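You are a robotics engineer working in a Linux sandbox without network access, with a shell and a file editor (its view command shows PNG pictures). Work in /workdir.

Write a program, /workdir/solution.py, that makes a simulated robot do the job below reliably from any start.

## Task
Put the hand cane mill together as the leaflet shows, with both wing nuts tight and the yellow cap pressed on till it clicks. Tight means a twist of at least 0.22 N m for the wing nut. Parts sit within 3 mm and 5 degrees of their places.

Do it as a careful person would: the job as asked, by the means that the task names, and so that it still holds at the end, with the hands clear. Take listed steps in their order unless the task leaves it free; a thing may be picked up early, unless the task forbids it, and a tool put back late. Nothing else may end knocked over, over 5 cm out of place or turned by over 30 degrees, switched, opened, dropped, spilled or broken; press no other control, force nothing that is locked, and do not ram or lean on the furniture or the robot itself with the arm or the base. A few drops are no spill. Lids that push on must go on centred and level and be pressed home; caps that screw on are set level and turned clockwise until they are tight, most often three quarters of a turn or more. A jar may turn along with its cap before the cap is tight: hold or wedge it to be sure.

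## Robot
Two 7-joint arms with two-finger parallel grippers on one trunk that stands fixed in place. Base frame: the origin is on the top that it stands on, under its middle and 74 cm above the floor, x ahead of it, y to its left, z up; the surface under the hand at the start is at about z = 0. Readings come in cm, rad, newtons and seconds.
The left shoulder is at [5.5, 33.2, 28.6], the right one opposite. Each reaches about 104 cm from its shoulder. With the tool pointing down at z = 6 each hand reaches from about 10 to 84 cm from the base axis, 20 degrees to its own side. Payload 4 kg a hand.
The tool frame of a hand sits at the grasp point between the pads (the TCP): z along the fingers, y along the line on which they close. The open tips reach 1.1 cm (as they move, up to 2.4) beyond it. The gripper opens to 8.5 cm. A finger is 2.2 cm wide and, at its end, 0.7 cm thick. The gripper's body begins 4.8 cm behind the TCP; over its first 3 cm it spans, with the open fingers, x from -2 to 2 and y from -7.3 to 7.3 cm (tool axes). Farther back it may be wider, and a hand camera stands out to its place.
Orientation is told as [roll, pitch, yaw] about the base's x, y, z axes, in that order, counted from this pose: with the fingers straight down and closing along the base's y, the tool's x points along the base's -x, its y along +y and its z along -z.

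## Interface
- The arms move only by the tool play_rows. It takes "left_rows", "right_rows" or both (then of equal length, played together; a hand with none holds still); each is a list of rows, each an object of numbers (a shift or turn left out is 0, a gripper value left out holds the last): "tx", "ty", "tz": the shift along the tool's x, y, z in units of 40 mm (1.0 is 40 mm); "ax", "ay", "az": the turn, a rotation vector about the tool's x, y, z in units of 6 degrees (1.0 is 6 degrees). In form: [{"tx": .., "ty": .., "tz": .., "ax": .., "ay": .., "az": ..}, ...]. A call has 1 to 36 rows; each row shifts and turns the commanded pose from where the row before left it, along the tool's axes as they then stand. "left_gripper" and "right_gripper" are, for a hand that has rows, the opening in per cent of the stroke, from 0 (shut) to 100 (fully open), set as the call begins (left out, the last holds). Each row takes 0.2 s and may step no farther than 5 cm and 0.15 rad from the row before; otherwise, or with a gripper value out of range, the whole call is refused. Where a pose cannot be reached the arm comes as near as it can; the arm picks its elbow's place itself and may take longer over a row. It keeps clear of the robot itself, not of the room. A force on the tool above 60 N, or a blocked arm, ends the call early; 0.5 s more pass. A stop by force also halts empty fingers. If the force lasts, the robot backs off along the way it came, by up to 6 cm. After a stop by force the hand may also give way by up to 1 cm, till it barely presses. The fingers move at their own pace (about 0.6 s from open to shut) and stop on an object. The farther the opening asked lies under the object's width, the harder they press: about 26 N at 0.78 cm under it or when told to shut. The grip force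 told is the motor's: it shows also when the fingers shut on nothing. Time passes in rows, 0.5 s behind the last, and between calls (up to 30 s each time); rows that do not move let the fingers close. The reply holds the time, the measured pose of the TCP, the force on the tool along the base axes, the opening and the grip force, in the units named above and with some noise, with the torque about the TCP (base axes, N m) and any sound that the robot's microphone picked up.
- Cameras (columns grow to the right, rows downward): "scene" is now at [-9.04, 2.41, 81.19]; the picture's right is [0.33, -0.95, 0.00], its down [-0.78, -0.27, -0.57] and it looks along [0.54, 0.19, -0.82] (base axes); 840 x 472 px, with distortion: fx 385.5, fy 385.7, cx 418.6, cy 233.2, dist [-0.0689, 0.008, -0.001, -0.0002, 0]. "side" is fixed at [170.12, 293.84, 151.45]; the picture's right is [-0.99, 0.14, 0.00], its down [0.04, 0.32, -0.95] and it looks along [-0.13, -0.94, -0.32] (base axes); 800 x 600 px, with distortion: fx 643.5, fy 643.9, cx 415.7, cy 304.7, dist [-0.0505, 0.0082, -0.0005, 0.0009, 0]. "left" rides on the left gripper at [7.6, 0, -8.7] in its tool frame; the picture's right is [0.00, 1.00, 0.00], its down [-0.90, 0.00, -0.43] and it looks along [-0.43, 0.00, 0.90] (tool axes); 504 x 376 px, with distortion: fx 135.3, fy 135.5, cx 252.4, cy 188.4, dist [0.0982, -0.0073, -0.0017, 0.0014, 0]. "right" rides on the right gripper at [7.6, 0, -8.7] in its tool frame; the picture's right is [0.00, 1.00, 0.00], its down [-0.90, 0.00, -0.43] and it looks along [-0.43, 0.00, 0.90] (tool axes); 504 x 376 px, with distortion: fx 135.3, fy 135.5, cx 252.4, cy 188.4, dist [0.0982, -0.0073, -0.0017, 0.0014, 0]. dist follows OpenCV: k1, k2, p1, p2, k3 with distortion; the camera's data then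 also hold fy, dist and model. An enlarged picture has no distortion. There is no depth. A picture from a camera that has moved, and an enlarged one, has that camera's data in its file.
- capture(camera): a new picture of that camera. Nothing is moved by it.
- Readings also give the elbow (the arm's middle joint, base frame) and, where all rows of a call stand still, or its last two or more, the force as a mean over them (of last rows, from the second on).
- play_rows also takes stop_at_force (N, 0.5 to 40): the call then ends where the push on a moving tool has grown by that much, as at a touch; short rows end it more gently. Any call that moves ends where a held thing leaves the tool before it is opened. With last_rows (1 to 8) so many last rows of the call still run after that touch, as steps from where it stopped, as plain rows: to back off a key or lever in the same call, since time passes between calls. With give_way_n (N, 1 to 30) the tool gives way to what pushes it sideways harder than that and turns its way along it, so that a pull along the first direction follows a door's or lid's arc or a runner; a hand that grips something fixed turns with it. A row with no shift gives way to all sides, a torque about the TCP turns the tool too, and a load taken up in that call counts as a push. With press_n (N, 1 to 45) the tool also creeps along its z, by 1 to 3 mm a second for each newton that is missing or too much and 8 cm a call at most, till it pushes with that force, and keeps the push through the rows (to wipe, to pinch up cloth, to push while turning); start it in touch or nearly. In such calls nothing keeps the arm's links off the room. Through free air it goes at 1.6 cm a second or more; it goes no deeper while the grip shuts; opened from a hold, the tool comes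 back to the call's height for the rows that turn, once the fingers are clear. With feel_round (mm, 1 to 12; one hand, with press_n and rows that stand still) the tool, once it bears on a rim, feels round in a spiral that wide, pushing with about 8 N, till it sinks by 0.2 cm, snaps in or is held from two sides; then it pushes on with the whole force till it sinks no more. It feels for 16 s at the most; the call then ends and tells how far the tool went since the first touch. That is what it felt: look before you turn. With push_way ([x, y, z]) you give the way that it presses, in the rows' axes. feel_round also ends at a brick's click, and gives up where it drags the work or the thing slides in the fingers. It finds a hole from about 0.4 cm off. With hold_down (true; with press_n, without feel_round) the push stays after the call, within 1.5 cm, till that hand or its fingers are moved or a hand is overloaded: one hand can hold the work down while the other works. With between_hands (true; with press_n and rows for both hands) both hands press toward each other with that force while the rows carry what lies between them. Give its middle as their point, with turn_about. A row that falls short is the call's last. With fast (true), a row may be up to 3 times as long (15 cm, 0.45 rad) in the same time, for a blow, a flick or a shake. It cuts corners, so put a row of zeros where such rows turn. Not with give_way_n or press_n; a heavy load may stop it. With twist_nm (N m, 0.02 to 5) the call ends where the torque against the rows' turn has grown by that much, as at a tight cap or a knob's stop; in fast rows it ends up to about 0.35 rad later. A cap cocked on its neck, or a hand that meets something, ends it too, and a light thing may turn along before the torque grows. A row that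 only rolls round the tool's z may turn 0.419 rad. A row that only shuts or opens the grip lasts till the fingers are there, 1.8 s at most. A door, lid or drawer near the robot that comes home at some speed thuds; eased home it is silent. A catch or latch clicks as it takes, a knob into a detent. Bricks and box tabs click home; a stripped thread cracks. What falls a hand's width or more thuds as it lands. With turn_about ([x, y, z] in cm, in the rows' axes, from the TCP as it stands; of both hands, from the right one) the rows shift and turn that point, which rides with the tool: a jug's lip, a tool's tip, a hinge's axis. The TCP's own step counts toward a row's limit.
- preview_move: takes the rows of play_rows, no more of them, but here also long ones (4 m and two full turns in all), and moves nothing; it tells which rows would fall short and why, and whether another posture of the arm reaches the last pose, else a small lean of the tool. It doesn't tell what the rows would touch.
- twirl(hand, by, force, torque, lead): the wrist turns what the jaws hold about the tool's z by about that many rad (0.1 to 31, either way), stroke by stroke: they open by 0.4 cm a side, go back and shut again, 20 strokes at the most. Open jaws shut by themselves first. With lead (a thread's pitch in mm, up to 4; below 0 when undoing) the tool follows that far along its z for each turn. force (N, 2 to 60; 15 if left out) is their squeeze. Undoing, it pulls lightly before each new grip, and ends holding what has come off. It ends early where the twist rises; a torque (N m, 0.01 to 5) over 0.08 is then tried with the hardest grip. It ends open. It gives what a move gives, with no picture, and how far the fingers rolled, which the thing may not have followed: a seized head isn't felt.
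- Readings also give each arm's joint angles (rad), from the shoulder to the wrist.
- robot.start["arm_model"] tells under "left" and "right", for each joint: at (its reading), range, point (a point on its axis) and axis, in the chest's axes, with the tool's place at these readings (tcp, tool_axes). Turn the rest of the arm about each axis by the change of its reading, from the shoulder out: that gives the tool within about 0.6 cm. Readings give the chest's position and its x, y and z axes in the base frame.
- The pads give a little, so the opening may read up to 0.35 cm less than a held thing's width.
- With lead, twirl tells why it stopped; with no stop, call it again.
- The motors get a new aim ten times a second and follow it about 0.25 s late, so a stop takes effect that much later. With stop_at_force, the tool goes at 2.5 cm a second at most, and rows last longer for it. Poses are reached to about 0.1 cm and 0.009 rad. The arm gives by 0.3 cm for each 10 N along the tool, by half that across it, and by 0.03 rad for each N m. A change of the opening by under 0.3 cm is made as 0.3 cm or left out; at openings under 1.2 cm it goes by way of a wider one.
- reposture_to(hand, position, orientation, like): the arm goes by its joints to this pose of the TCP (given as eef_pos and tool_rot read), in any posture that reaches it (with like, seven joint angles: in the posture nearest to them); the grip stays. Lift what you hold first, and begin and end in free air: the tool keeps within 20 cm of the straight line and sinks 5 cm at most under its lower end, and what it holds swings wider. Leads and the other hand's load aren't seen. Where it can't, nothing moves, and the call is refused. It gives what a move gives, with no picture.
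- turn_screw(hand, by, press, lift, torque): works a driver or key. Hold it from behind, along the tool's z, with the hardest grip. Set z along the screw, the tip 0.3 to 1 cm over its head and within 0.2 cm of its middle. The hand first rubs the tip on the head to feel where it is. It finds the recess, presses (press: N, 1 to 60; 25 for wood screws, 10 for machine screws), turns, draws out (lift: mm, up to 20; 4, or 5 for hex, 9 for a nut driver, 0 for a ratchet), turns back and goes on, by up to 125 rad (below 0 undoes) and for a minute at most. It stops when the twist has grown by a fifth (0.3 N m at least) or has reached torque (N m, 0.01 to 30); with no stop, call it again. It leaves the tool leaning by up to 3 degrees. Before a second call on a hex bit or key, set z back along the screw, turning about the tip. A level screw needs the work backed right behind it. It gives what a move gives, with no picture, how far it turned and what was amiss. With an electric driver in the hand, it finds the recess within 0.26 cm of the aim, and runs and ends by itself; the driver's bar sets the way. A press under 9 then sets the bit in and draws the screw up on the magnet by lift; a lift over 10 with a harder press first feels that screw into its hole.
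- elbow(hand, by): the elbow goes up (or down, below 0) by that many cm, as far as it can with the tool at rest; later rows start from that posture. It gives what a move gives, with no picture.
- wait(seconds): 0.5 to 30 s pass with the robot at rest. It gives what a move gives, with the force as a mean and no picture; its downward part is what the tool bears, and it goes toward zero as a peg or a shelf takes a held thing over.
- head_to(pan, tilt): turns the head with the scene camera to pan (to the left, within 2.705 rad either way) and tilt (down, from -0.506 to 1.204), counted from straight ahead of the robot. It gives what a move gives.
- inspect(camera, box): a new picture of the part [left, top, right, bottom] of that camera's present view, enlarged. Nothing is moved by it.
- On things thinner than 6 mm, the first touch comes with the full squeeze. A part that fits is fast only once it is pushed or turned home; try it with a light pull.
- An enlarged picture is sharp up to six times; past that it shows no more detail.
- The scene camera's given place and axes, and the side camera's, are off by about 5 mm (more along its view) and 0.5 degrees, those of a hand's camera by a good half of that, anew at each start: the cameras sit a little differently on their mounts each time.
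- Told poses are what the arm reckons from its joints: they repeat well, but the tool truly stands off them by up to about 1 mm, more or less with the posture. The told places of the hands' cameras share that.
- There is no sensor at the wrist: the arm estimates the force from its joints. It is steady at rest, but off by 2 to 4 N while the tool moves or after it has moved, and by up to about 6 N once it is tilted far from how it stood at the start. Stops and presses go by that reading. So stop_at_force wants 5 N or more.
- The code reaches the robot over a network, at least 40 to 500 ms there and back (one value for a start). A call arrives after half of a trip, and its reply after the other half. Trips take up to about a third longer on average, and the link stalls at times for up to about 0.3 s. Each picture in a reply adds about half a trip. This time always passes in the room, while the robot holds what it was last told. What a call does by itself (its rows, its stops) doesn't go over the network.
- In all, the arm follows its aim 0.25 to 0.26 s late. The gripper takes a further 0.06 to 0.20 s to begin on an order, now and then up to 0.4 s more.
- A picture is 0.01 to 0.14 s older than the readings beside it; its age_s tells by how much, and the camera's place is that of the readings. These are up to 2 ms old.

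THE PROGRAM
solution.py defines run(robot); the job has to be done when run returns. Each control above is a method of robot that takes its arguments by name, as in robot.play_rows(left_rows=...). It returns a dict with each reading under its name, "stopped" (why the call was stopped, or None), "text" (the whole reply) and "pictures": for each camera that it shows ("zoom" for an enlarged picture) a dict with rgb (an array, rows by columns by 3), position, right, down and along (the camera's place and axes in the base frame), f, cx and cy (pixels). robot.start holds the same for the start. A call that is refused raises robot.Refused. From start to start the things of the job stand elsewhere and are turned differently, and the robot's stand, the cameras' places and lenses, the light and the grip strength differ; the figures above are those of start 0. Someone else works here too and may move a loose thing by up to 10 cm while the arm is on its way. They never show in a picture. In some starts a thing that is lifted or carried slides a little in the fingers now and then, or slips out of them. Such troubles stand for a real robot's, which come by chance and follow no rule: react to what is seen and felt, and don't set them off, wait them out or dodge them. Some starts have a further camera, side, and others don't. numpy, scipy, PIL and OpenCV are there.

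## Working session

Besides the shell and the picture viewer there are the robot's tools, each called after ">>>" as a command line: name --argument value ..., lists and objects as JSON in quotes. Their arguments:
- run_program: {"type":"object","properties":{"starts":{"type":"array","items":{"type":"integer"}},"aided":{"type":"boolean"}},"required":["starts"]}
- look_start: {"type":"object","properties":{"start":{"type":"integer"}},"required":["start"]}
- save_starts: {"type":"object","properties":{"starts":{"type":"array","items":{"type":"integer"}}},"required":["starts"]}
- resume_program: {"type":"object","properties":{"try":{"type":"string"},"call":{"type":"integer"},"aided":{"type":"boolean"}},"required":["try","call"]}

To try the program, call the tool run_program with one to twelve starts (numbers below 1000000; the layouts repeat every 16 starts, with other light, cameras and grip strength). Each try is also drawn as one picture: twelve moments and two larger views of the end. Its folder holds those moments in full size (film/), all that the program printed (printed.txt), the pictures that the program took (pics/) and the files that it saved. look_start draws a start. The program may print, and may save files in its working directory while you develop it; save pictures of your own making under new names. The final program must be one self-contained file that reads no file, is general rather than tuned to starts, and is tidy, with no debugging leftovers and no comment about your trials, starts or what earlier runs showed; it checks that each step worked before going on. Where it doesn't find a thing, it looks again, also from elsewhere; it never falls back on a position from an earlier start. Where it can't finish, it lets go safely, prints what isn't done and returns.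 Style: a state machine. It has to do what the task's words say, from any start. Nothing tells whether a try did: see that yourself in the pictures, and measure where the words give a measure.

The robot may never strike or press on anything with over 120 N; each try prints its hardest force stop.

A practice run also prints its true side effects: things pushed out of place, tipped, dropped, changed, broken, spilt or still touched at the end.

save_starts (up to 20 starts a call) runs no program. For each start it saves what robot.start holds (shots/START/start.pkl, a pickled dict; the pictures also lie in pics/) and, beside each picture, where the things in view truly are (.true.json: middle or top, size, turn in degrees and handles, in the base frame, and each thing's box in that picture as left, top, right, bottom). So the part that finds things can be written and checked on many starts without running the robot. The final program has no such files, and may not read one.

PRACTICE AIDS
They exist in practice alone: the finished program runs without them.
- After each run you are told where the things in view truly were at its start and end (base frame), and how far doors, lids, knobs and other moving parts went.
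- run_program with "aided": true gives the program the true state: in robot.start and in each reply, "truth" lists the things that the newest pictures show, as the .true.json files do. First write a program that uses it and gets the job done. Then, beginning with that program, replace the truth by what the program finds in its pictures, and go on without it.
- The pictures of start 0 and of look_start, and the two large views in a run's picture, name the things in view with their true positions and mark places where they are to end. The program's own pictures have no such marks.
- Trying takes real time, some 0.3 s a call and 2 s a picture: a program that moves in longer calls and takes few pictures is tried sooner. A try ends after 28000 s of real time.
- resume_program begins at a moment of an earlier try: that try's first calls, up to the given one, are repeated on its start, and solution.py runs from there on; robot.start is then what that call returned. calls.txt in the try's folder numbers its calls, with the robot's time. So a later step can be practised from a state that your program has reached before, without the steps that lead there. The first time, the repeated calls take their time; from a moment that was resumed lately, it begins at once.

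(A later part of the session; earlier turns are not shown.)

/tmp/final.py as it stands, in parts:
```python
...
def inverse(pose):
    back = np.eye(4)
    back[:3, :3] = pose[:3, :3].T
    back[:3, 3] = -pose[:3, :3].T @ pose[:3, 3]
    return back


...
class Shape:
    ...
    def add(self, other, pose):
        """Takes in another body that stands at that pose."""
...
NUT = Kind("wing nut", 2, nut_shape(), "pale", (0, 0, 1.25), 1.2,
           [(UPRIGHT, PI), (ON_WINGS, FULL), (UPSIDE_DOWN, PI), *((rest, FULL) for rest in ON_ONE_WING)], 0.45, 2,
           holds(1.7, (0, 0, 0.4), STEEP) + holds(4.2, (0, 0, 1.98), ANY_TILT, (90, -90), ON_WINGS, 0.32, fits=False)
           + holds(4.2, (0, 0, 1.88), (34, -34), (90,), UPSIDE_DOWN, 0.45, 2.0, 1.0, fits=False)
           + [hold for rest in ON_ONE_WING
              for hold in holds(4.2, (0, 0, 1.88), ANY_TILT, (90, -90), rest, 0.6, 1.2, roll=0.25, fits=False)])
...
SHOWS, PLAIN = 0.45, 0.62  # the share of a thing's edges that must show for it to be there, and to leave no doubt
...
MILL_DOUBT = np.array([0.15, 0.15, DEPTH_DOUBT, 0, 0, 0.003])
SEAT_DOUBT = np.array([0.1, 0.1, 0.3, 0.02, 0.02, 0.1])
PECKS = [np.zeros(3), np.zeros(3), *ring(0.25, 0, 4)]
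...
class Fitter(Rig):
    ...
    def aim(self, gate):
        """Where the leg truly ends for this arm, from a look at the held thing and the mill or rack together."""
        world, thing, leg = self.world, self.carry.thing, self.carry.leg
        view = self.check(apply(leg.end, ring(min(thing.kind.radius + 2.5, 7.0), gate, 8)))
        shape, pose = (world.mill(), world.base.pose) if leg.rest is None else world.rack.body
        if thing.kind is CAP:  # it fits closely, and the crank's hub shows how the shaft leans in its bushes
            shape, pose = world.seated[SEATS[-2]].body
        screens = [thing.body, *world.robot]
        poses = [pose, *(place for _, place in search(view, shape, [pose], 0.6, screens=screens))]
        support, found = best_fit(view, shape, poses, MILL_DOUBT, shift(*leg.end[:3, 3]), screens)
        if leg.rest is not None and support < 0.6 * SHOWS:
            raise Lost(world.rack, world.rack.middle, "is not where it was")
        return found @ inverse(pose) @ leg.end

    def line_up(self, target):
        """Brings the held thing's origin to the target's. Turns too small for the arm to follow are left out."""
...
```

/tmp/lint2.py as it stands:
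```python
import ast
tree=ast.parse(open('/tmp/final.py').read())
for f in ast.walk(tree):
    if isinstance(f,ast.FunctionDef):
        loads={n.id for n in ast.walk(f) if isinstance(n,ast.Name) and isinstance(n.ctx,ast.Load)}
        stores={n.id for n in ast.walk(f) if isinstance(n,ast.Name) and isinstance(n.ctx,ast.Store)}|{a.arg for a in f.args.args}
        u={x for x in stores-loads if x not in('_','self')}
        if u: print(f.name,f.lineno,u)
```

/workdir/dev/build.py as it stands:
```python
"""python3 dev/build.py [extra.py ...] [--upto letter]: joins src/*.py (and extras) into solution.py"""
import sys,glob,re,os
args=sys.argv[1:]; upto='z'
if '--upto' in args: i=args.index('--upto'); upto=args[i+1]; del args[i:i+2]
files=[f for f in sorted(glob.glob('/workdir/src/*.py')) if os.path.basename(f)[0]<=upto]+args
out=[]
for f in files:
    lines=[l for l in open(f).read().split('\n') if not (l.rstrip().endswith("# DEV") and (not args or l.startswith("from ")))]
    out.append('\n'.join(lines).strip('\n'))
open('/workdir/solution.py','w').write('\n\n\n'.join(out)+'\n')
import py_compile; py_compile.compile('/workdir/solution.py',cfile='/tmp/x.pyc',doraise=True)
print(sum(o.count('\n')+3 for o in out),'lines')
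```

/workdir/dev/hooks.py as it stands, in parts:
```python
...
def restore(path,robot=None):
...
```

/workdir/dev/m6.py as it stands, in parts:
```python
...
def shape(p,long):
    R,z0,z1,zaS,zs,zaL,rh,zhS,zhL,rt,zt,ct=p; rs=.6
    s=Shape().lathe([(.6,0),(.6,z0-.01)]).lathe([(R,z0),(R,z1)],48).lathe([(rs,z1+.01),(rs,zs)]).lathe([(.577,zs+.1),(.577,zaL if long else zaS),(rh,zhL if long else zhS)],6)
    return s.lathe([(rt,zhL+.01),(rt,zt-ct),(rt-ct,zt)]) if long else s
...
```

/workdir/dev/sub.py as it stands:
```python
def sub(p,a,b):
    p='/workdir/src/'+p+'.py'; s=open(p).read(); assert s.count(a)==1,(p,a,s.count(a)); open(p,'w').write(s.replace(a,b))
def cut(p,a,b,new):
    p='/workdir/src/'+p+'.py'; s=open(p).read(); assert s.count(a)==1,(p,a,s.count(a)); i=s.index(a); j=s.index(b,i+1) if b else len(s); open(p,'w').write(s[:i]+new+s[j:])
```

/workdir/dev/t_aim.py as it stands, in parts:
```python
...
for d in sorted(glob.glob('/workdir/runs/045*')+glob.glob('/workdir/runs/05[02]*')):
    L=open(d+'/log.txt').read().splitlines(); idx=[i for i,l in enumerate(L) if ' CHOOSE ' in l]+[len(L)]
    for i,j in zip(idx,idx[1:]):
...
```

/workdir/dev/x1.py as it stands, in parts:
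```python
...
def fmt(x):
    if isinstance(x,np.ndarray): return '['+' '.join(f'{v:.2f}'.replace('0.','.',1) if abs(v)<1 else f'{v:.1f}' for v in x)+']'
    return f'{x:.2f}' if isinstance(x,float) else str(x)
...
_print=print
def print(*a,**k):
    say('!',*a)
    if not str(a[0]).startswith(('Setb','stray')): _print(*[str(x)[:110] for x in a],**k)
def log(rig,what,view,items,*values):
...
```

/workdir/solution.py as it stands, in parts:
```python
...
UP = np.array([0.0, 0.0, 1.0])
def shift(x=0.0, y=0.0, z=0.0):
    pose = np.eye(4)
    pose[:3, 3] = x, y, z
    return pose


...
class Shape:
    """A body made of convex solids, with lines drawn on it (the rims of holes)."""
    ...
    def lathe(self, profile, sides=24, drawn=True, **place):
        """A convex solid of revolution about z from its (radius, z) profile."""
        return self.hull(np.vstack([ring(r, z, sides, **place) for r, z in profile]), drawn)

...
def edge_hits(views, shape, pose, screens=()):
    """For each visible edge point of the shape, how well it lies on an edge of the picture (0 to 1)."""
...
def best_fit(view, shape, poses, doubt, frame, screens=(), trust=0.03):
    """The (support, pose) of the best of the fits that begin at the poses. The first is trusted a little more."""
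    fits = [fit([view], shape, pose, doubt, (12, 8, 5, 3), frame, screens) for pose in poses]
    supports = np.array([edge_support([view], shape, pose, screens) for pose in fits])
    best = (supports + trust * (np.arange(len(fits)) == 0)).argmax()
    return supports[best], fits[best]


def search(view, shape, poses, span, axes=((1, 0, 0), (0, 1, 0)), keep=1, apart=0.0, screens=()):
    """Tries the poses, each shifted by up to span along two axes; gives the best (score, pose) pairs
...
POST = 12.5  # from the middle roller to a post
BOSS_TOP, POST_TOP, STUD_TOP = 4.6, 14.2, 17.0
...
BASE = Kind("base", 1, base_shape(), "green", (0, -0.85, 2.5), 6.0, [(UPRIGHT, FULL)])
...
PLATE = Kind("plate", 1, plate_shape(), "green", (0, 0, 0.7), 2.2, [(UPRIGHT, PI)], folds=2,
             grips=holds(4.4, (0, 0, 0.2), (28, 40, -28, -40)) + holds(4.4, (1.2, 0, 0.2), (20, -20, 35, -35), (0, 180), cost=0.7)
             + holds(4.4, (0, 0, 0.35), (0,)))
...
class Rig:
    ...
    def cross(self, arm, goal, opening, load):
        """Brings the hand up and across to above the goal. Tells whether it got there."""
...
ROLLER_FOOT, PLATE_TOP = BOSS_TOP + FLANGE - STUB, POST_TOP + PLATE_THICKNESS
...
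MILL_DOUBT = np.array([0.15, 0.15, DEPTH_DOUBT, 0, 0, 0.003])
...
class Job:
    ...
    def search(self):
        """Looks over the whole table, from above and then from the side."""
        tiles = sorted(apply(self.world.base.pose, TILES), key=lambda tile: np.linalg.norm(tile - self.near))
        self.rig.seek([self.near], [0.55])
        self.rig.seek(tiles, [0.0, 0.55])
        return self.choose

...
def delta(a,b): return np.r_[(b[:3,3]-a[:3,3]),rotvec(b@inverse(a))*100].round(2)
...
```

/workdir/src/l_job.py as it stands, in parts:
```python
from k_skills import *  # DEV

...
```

View /tmp/m.jpg

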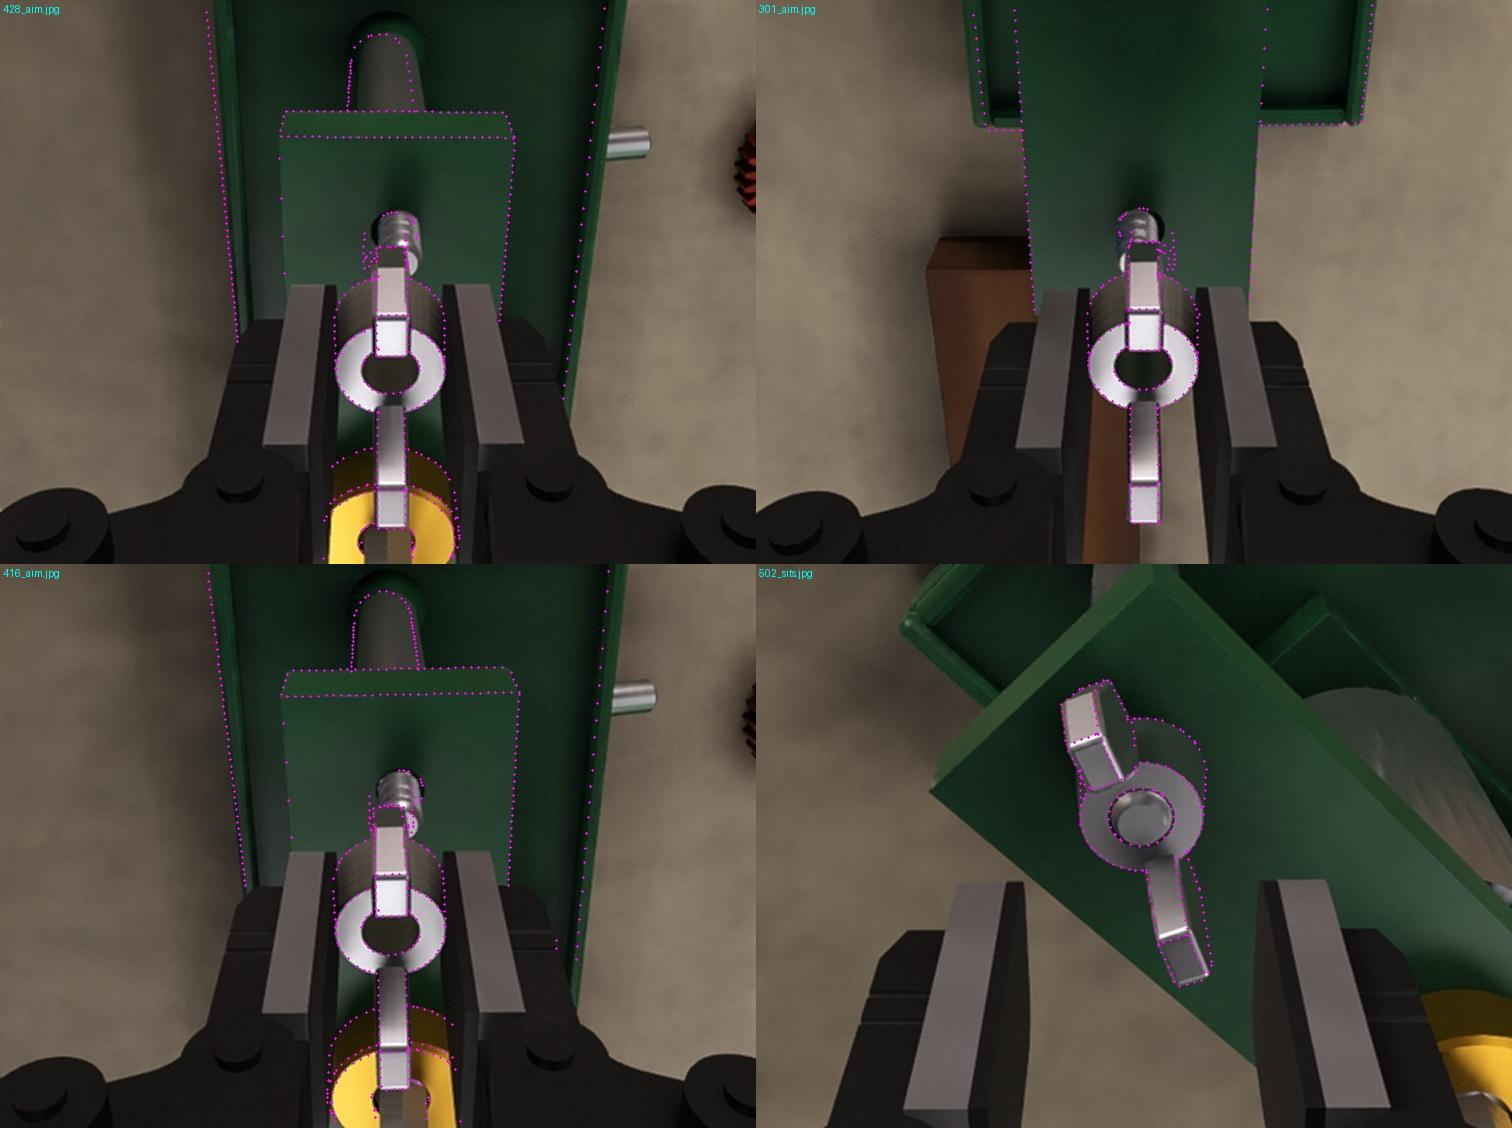

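```bash
cd /workdir; sed -n 1,145p src/c_shapes.py | grep -n "STUD\|POST\|def \|class " | head -60; sed -n '/^def fit/,/^def search/p;/^def best_fit/,/^$/p;/^def search/,/^$/p' src/b_vision.py; head -12 dev/t_route.py
```

```text
8:POST = 12.5  # from the middle roller to a post
9:BOSS_TOP, POST_TOP, STUD_TOP = 4.6, 14.2, 17.0
20:def rectangle(x, y, z, middle=(0.0, 0.0)):
24:def base_shape():
33:    for x in (-POST, POST):
34:        shape.lathe([(0.9, 4.0), (0.9, POST_TOP)], x=x)
35:        shape.lathe([(0.4, POST_TOP + 0.02), (0.4, STUD_TOP - 0.1), (0.3, STUD_TOP)], x=x)
39:def bush_shape():
44:def roller_shape(long):
53:def plate_shape():
55:    for x, radius in ((-POST, 0.44), (-PITCH, 1.03), (0, 1.03), (PITCH, 1.03), (POST, 0.44)):
60:def nut_shape():
68:def gear_shape():
77:def crank_shape():
83:def cap_shape():
87:def guide_shape():
94:def rack_shape():
101:def leaflet_shape():
112:def tip_reach(width):
118:def finger_shape(width):
132:def palm_shape():
137:def hand_shape(width):
def fit(views, shape, pose, doubt, reaches=(8, 4, 3), frame=None, screens=()):
    """Draws the shape onto the pictures' edges. doubt: how far off the pose may be, along and
    about the axes of frame (upright axes at the shape's origin if left out)."""
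    frame = shift(*pose[:3, 3]) if frame is None else frame
    stiffness = 1 / np.maximum(doubt, 1e-6) ** 2
    total = np.zeros(6)
    for reach in reaches:
        slopes, offsets, strengths = [], [], []
        for view in views:
            points, pixels, normals = view.trace(shape, pose, 3.0, screens)
            if len(points):
                slopes.append(edge_slopes(view, points, pixels, normals, frame))
                offset, strength = view.edges_across(pixels, normals, reach)
                offsets.append(offset)
                strengths.append(strength)
        if sum(map(len, slopes)) < 12:
            break
        change = settle(np.vstack(slopes), np.vstack(offsets), np.vstack(strengths), reach, stiffness, total)
        total += change
        pose = moved(pose, change, frame)
    return pose


def best_fit(view, shape, poses, doubt, frame, screens=(), trust=0.03):
def best_fit(view, shape, poses, doubt, frame, screens=(), trust=0.03):
    """The (support, pose) of the best of the fits that begin at the poses. The first is trusted a little more."""
    """The (support, pose) of the best of the fits that begin at the poses. The first is trusted a little more."""
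    fits = [fit([view], shape, pose, doubt, (12, 8, 5, 3), frame, screens) for pose in poses]
    fits = [fit([view], shape, pose, doubt, (12, 8, 5, 3), frame, screens) for pose in poses]
    supports = np.array([edge_support([view], shape, pose, screens) for pose in fits])
    supports = np.array([edge_support([view], shape, pose, screens) for pose in fits])
    best = (supports + trust * (np.arange(len(fits)) == 0)).argmax()
    best = (supports + trust * (np.arange(len(fits)) == 0)).argmax()
    return supports[best], fits[best]
    return supports[best], fits[best]



def search(view, shape, poses, span, axes=((1, 0, 0), (0, 1, 0)), keep=1, apart=0.0, screens=()):
def search(view, shape, poses, span, axes=((1, 0, 0), (0, 1, 0)), keep=1, apart=0.0, screens=()):
    """Tries the poses, each shifted by up to span along two axes; gives the best (score, pose) pairs
    that are turned by about so many rad apart."""
    axes = np.array(axes, float)
    scale = view.scale(poses[0][:3, 3])
    step = max(2.0 / scale, span / 9)
    line = np.arange(-round(span / step), round(span / step) + 1) * step
    grid = np.stack(np.meshgrid(line, line), -1).reshape(-1, 2)
    field = view.edge_field(step * scale / 2)
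    spacing = max(3.0, shape.girth * scale / 45)
    results = []
    for pose in poses:
        points, pixels, normals = view.trace(shape, pose, spacing, screens)
        if len(points) < 12:
            continue
        motion = np.stack([view.pixels(points + axis) - view.pixels(points - axis) for axis in axes]) / 2
        tried = view.sample(pixels + np.tensordot(grid, motion, 1), field)
        doubled = np.c_[normals[:, 0] ** 2 - normals[:, 1] ** 2, 2 * normals[:, 0] * normals[:, 1]]
        scores = np.maximum((tried * doubled).sum(2), 0).sum(1) / (len(points) + 8)
        best = scores.argmax()
        results.append((float(scores[best]), shift(*grid[best] @ axes) @ pose))
    kept = []
    for score, pose in sorted(results, key=lambda result: -result[0]):
        if len(kept) < keep and all(np.abs(pose - other)[:3, :3].max() >= apart for _, other in kept):
            kept.append((score, pose))
    return kept
# every planned leg of the layouts, with its routes: prints FAILs, missing ways and close ways
exec(open('/workdir/dev/t_plan.py').read().split("if __name__")[0])
import types
def put(arm,pose):
    R=arm.link.readings; s=arm.side
    R[s+'_eef_pos']=pose[:3,3]; R[s+'_tool_rot']=Rotation.from_matrix((pose@DOWN)[:3,:3]).as_euler('xyz'); R[s+'_joint angles']=[0]*6+[arm.sign*arm.postures(pose)[0][5]]
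def way(W,arm,goal,w,load,out,what):
    r=W.route(arm,goal,[w,w],load and types.SimpleNamespace(thing=load,grasp=inverse(load.pose)@arm.pose))
    if r is None: out.append('NOWAY '+what)
    else:
        g=W.relief(load).gaps(r[1:-1],np.vstack(hand_points(w))).min(1); m=arm.postures(np.array(r))[1].min()
        if g[1]<0.3 or m<-0.02: out.append(f'close {what} {fmt(g)} m{m:.2f}')
```

```bash
cd /workdir; cat > dev/t_stud.py <<'EOF'
# compares ways of aiming at the stud with where the nut was seen to sit afterwards
import glob,re,sys
exec(open('/workdir/solution.py').read())
STUD=Shape().lathe([(0.4, 0.02), (0.4, STUD_TOP - PLATE_TOP - 0.1), (0.3, STUD_TOP - PLATE_TOP)])
rows=[]
for d in sorted(glob.glob('/workdir/runs/0[456]*')):
    try: L=open(d+'/log.txt').read().splitlines()
    except OSError: continue
    seat=None; aim=None; felt=0
    for l in L:
        w=l.split()
        if len(w)<2: continue
        if w[1]=='CHOOSE': seat=w[2]; aim=None; felt=0
        if seat in('11','12'):
            if w[1]=='aim' and aim is None: aim=int(w[0])
            if w[1]=='feel': felt=1
            if w[1]=='sits' and aim and float(w[2])>0.6:
                try:
                    view,items=restore(f'{d}/{aim:03d}_aim.pkl'); _,sat=restore(f'{d}/{int(w[0]):03d}_sits.pkl')
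                except Exception as e: aim=None; continue
                (mill,found),nut=items; true=sat[0][1][:3,3]
                at=shift(-POST if seat=='11' else POST,0,PLATE_TOP)
                a=(found@at)[:3,3]
                plate=(PLATE.shape,found@shift(z=POST_TOP))
                pose=found@at
                s,st=best_fit(view,STUD,[pose,*(p for _,p in search(view,STUD,[pose],0.3,screens=[nut]))],np.array([.2,.2,0,0,0,0]),None,[nut])
                n=len(edge_hits([view],STUD,st,[nut]))
                s2,b=best_fit(view,BASE.shape,[found],MILL_DOUBT,shift(*a),[nut,plate])
                R=(view.pose)[:3,:3]; side=R[:,0]*(1,1,0); side/=np.linalg.norm(side); fwd=np.cross(UP,side)
                e=lambda p:np.array([(p-true)@side,(p-true)@fwd])
                rows.append([*e(a),*e(st[:3,3]),*e((b@at)[:3,3]),felt])
                _print(d[14:],seat,'felt' if felt else '    ','mill',fmt(e(a)),'stud',fmt(e(st[:3,3])),f'{s:.2f} n{n}','base',fmt(e((b@at)[:3,3])),f'{s2:.2f}',flush=True)
                aim=None
rows=np.array(rows); _print(len(rows),'mean',rows.mean(0).round(3),'std',rows.std(0).round(3),'max',np.abs(rows).max(0).round(2))
EOF
python3 dev/build.py dev/hooks.py dev/x1.py; cd /tmp; time python3 /workdir/dev/t_stud.py > /tmp/stud.txt; grep felt /tmp/stud.txt; tail -12 /tmp/stud.txt
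```

```text
2207 lines
042_start17 12 felt mill [.09 -.10] stud [-.00 -.01] 0.72 n52 base [-.02 .09] 0.76
042_start21 11 felt mill [-.18 -.17] stud [-.16 -.14] 0.72 n51 base [-.16 -.15] 0.81
042_start22 11 felt mill [.07 .08] stud [-.05 .26] 0.69 n53 base [-.04 .22] 0.81
042_start25 12 felt mill [.02 -.07] stud [-.01 -.06] 0.74 n44 base [-.00 -.12] 0.77
042_start26 11 felt mill [-.13 .02] stud [-.04 .01] 0.78 n61 base [-.03 .07] 0.85
042_start26 12 felt mill [-.02 .02] stud [-.02 .06] 0.80 n54 base [-.03 .04] 0.74
043_start32 12 felt mill [.07 -.01] stud [-.01 -.02] 0.74 n69 base [.01 -.07] 0.79
045_start29 12 felt mill [.07 -.12] stud [.04 -.02] 0.70 n58 base [.02 -.10] 0.79
045_start30 12 felt mill [.04 -.10] stud [.02 -.05] 0.65 n41 base [.04 -.08] 0.91
045_start33 11 felt mill [.04 .59] stud [.03 .03] 0.73 n34 base [.05 .59] 0.73
045_start34 11 felt mill [.07 .01] stud [-.00 -.03] 0.70 n62 base [-.00 .01] 0.71
050_start44 12 felt mill [-.16 -.09] stud [-.04 -.09] 0.77 n57 base [-.04 -.09] 0.79
052_start53 12 felt mill [-.08 -.08] stud [-.05 -.02] 0.73 n47 base [-.03 -.07] 0.78
053_start56 12 felt mill [.03 -.06] stud [.01 -.05] 0.71 n57 base [.00 -.08] 0.76
056_start81 11 felt mill [.12 -.08] stud [.02 -.05] 0.70 n59 base [.03 -.05] 0.75
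056_start81 12 felt mill [.08 -.02] stud [-.02 .02] 0.72 n64 base [-.03 .05] 0.80
057_start81 11 felt mill [.08 -.05] stud [-.01 -.01] 0.68 n62 base [.02 -.06] 0.74
061_start82 11 felt mill [.25 -.02] stud [-.05 .01] 0.65 n55 base [-.05 .04] 0.78
061_start82 12 felt mill [-.21 -.04] stud [-.04 .01] 0.75 n54 base [-.05 -.02] 0.82
062_start82 12 felt mill [-.31 -.06] stud [-.03 .05] 0.73 n55 base [-.03 -.00] 0.83
054_start69 11      mill [-.05 -.01] stud [-.02 .01] 0.69 n62 base [-.02 .01] 0.75
054_start69 12      mill [-.00 -.05] stud [-.01 .02] 0.73 n53 base [-.01 -.06] 0.76
056_start81 11 felt mill [.12 -.08] stud [.02 -.05] 0.70 n59 base [.03 -.05] 0.75
056_start81 12 felt mill [.08 -.02] stud [-.02 .02] 0.72 n64 base [-.03 .05] 0.80
057_start113 11      mill [.00 -.07] stud [.00 -.00] 0.69 n57 base [-.01 -.03] 0.77
057_start113 12      mill [-.01 .08] stud [-.01 -.00] 0.74 n48 base [.01 .02] 0.76
057_start81 11 felt mill [.08 -.05] stud [-.01 -.01] 0.68 n62 base [.02 -.06] 0.74
057_start81 12      mill [.01 -.02] stud [-.01 -.01] 0.73 n59 base [.01 -.01] 0.75
061_start82 11 felt mill [.25 -.02] stud [-.05 .01] 0.65 n55 base [-.05 .04] 0.78
061_start82 12 felt mill [-.21 -.04] stud [-.04 .01] 0.75 n54 base [-.05 -.02] 0.82
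062_start82 12 felt mill [-.31 -.06] stud [-.03 .05] 0.73 n55 base [-.03 -.00] 0.83
105 mean [-0.01 -0.01 -0.01 -0.01 -0.01 -0.    0.19] std [0.08 0.08 0.04 0.05 0.04 0.09 0.39] max [0.31 0.59 0.16 0.26 0.16 0.59 1.  ]
real	0m8.620s
user	0m7.503s
sys	0m0.447s
```

```bash
cd /workdir; python3 - <<'EOF'
import re
for l in open('/tmp/stud.txt'):
    m=re.search(r'stud \[(\S+) (\S+)\] (\S+) n(\d+)',l)
    if m and (max(abs(float(m[1])),abs(float(m[2])))>0.09 or float(m[3])<0.65 or int(m[4])<40): print(l.strip())
EOF
sed -n 20,38p src/c_shapes.py; sed -n '/^def edge_support/,/^$/p;/    def add/,/^$/p' src/b_vision.py src/a_geom.py
```

```text
042_start21 11 felt mill [-.18 -.17] stud [-.16 -.14] 0.72 n51 base [-.16 -.15] 0.81
042_start22 11 felt mill [.07 .08] stud [-.05 .26] 0.69 n53 base [-.04 .22] 0.81
042_start25 11      mill [-.16 -.05] stud [-.14 -.08] 0.77 n44 base [-.15 -.06] 0.83
043_start27 11      mill [-.00 -.03] stud [-.01 -.05] 0.60 n66 base [-.02 -.04] 0.69
043_start28 11      mill [-.07 .08] stud [.01 .06] 0.62 n61 base [-.01 .10] 0.74
045_start20 11      mill [.00 -.09] stud [-.06 -.11] 0.76 n57 base [-.08 -.12] 0.75
045_start30 11      mill [.01 .04] stud [.00 .03] 0.64 n59 base [-.00 .06] 0.73
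045_start33 11 felt mill [.04 .59] stud [.03 .03] 0.73 n34 base [.05 .59] 0.73
045_start33 12      mill [.00 -.08] stud [.01 -.02] 0.71 n35 base [.02 -.07] 0.82
050_start40 12      mill [.04 .10] stud [.00 .10] 0.68 n52 base [.01 .11] 0.74
050_start42 11      mill [.05 -.06] stud [-.03 .10] 0.74 n62 base [-.02 -.10] 0.84
050_start44 11      mill [-.13 .04] stud [-.07 -.01] 0.62 n63 base [-.10 .07] 0.78
050_start47 12      mill [.01 .11] stud [.02 .10] 0.65 n62 base [.00 .13] 0.75
052_start51 11      mill [.06 .05] stud [.13 -.05] 0.65 n51 base [.01 .03] 0.73
053_start57 11      mill [-.04 -.05] stud [.01 -.01] 0.62 n56 base [-.04 -.01] 0.75
053_start63 12      mill [-.07 -.09] stud [-.03 -.02] 0.64 n46 base [-.02 -.04] 0.83
054_start64 12      mill [-.01 -.03] stud [-.00 .08] 0.62 n55 base [.01 .01] 0.72
054_start68 12      mill [.03 -.06] stud [.07 -.03] 0.63 n57 base [.03 .06] 0.75
def rectangle(x, y, z, middle=(0.0, 0.0)):
    return [(middle[0] + a * x, middle[1] + b * y, z) for a, b in ((1, 1), (1, -1), (-1, -1), (-1, 1))]


def base_shape():
    """x runs along the rollers toward the spout's end, y away from the guide's pocket."""
    shape = Shape().box((-14.9, 14.9), (-7.06, 5.36), (0, 3.7), False).box((-8.5, 8.5), (-2.2, 2.2), (0, BOSS_TOP), False)
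    shape.box((-5.73, 0.23), (-6.08, -2.92), (0, BOSS_TOP), False)
    shape.box((-17.8, 17.8), (-2.2, 0.5), (0, 1.2), False).box((9.2, 10.8), (-9.3, -7), (0, 2.6), False)  # lugs and spout
    shape.outline(rectangle(8.5, 2.2, BOSS_TOP), UP).outline(rectangle(14.9, 6.21, 3.8, (0, -0.85)), UP)
    shape.outline(rectangle(2.55, 1.15, BOSS_TOP, POCKET), UP).outline(rectangle(2.975, 1.575, BOSS_TOP, POCKET), UP)
    for x in (-PITCH, 0, PITCH):
        shape.outline(ring(1.03, BOSS_TOP, x=x), UP)
    for x in (-POST, POST):
        shape.lathe([(0.9, 4.0), (0.9, POST_TOP)], x=x)
        shape.lathe([(0.4, POST_TOP + 0.02), (0.4, STUD_TOP - 0.1), (0.3, STUD_TOP)], x=x)
    return shape


def edge_support(views, shape, pose, screens=()):
    """The share of the shape's visible edges that the pictures show. A few points count for less."""
    hits = edge_hits(views, shape, pose, screens)
    return float(hits.sum() / (len(hits) + 6))

    def add(self, other, pose):
        """Takes in another body that stands at that pose."""
        self.solids += [planes @ inverse(pose) for planes in other.solids]
        self.corners += [apply(pose, corners) for corners in other.corners]
        ends = apply(pose, other.edges[:, :6].reshape(-1, 3)).reshape(-1, 6)
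        normals = (other.edges[:, 6:12].reshape(-1, 3) @ pose[:3, :3].T).reshape(-1, 6)
        self.edges = np.vstack([self.edges, np.c_[ends, normals, other.edges[:, 12]]])
        return self
```

```bash
cd /workdir; python3 - <<'EOF'
exec(open('/workdir/dev/sub.py').read())
sub('c_shapes','''def base_shape():
''','''def stud_shape(length):
    return Shape().lathe([(0.4, 0.02), (0.4, length - 0.1), (0.3, length)])


def base_shape():
''')
sub('c_shapes','''        shape.lathe([(0.4, POST_TOP + 0.02), (0.4, STUD_TOP - 0.1), (0.3, STUD_TOP)], x=x)
''','''        shape.add(stud_shape(STUD_TOP - POST_TOP), shift(x, 0, POST_TOP))
''')
sub('k_skills','''SEAT_DOUBT = ''','''STUD_DOUBT = np.array([0.2, 0.2, 0, 0, 0, 0])
SEAT_DOUBT = ''')
sub('k_skills','''        return found @ inverse(pose) @ leg.end

''','''        goal = found @ inverse(pose) @ leg.end
        if thing.kind is NUT:  # the plate has play round the studs, so the stud itself counts where it shows
            stud = stud_shape(gate)
            poses = [goal, *(place for _, place in search(view, stud, [goal], 0.3, screens=screens))]
            support, found = best_fit(view, stud, poses, STUD_DOUBT, None, screens)
            log(self, "stud", view, [(stud, found), thing.body], support, delta(goal, found))  # DEV
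            goal = found if support > PLAIN else goal
        return goal

''')
EOF
python3 dev/build.py; cp solution.py /tmp/final.py; python3 /tmp/lint2.py; python3 /tmp/lint.py | grep -v "unused local"; diff dev/final_058.py solution.py
python3 - <<'EOF'
a={};b={}
exec(open('/workdir/dev/final_058.py').read(),a); exec(open('/workdir/solution.py').read(),b)
import numpy as np
A,B=a['BASE'].shape,b['BASE'].shape
print(np.abs(A.edges-B.edges).max(), max(np.abs(x-y).max() for x,y in zip(A.corners,B.corners)), len(A.solids),len(B.solids), A.girth,B.girth)
EOF
```

```text
2121 lines
undefined set()
unused globals {'run'}
unread attrs set()
triple blanks []
395a396,399
> def stud_shape(length):
>     return Shape().lathe([(0.4, 0.02), (0.4, length - 0.1), (0.3, length)])
> 
> 
407c411
<         shape.lathe([(0.4, POST_TOP + 0.02), (0.4, STUD_TOP - 0.1), (0.3, STUD_TOP)], x=x)
---
>         shape.add(stud_shape(STUD_TOP - POST_TOP), shift(x, 0, POST_TOP))
1350,1351c1354,1355
< def plan_aside(world, carry):
<     """The best leg that sets the held thing down again, or None."""
---
> def plan_aside(world, carry, grasp):
>     """The best leg that sets the held thing down again if it is held with that grasp, or None."""
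1358c1362
<     costs = tool_costs(world, relief, ends @ leg.grasp, leg.hold)[world.arms.index(leg.arm)]
---
>     costs = tool_costs(world, relief, ends @ grasp, leg.hold)[world.arms.index(leg.arm)]
1360c1364
<     return Leg(leg.arm, leg.hold, leg.grasp, ends[stop, left], stops[stop][1]) if np.isfinite(costs.min()) else None
---
>     return Leg(leg.arm, leg.hold, grasp, ends[stop, left], stops[stop][1]) if np.isfinite(costs.min()) else None
1621a1626
> STUD_DOUBT = np.array([0.2, 0.2, 0, 0, 0, 0])
1754c1759,1765
<         return found @ inverse(pose) @ leg.end
---
>         goal = found @ inverse(pose) @ leg.end
>         if thing.kind is NUT:  # the plate has play round the studs, so the stud itself counts where it shows
>             stud = stud_shape(gate)
>             poses = [goal, *(place for _, place in search(view, stud, [goal], 0.3, screens=screens))]
>             support, found = best_fit(view, stud, poses, STUD_DOUBT, None, screens)
>             goal = found if support > PLAIN else goal
>         return goal
2082c2093,2095
<         leg = plan_aside(self.world, self.rig.carry)
---
>         """Sets the held thing down as it now sits in the fingers or, where the arm can't, as it was taken."""
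>         carry = self.rig.carry
>         leg = plan_aside(self.world, carry, carry.grasp) or plan_aside(self.world, carry, self.leg.grasp)
2085c2098
<         self.rig.carry.leg = leg
---
>         carry.leg, carry.grasp, self.tools = leg, leg.grasp, [leg.end @ leg.grasp]
2.780000000000001 0.0 9 9 42.08652515948543 42.08652515948543
```

```bash
cd /workdir; python3 - <<'EOF'
a={};b={}
exec(open('/workdir/dev/final_058.py').read(),a); exec(open('/workdir/solution.py').read(),b)
import numpy as np
A,B=a['BASE'].shape,b['BASE'].shape
d=np.abs(A.edges-B.edges); print(d.max(0).round(3), (d.max(1)>1e-6).sum(), len(d))
key=lambda E:sorted(tuple(sorted([tuple(e[:3].round(4)+0),tuple(e[3:6].round(4)+0)]))+(round(e[12],4),)+tuple(sorted([tuple(e[6:9].round(3)+0),tuple(e[9:12].round(3)+0)])) for e in E)
print('same as sets:',key(A.edges)==key(B.edges))
EOF
```

```text
[0.773 0.786 2.78  0.786 0.8   2.78  1.915 1.915 1.704 1.915 1.983 1.704
 1.   ] 239 472
same as sets: True
```

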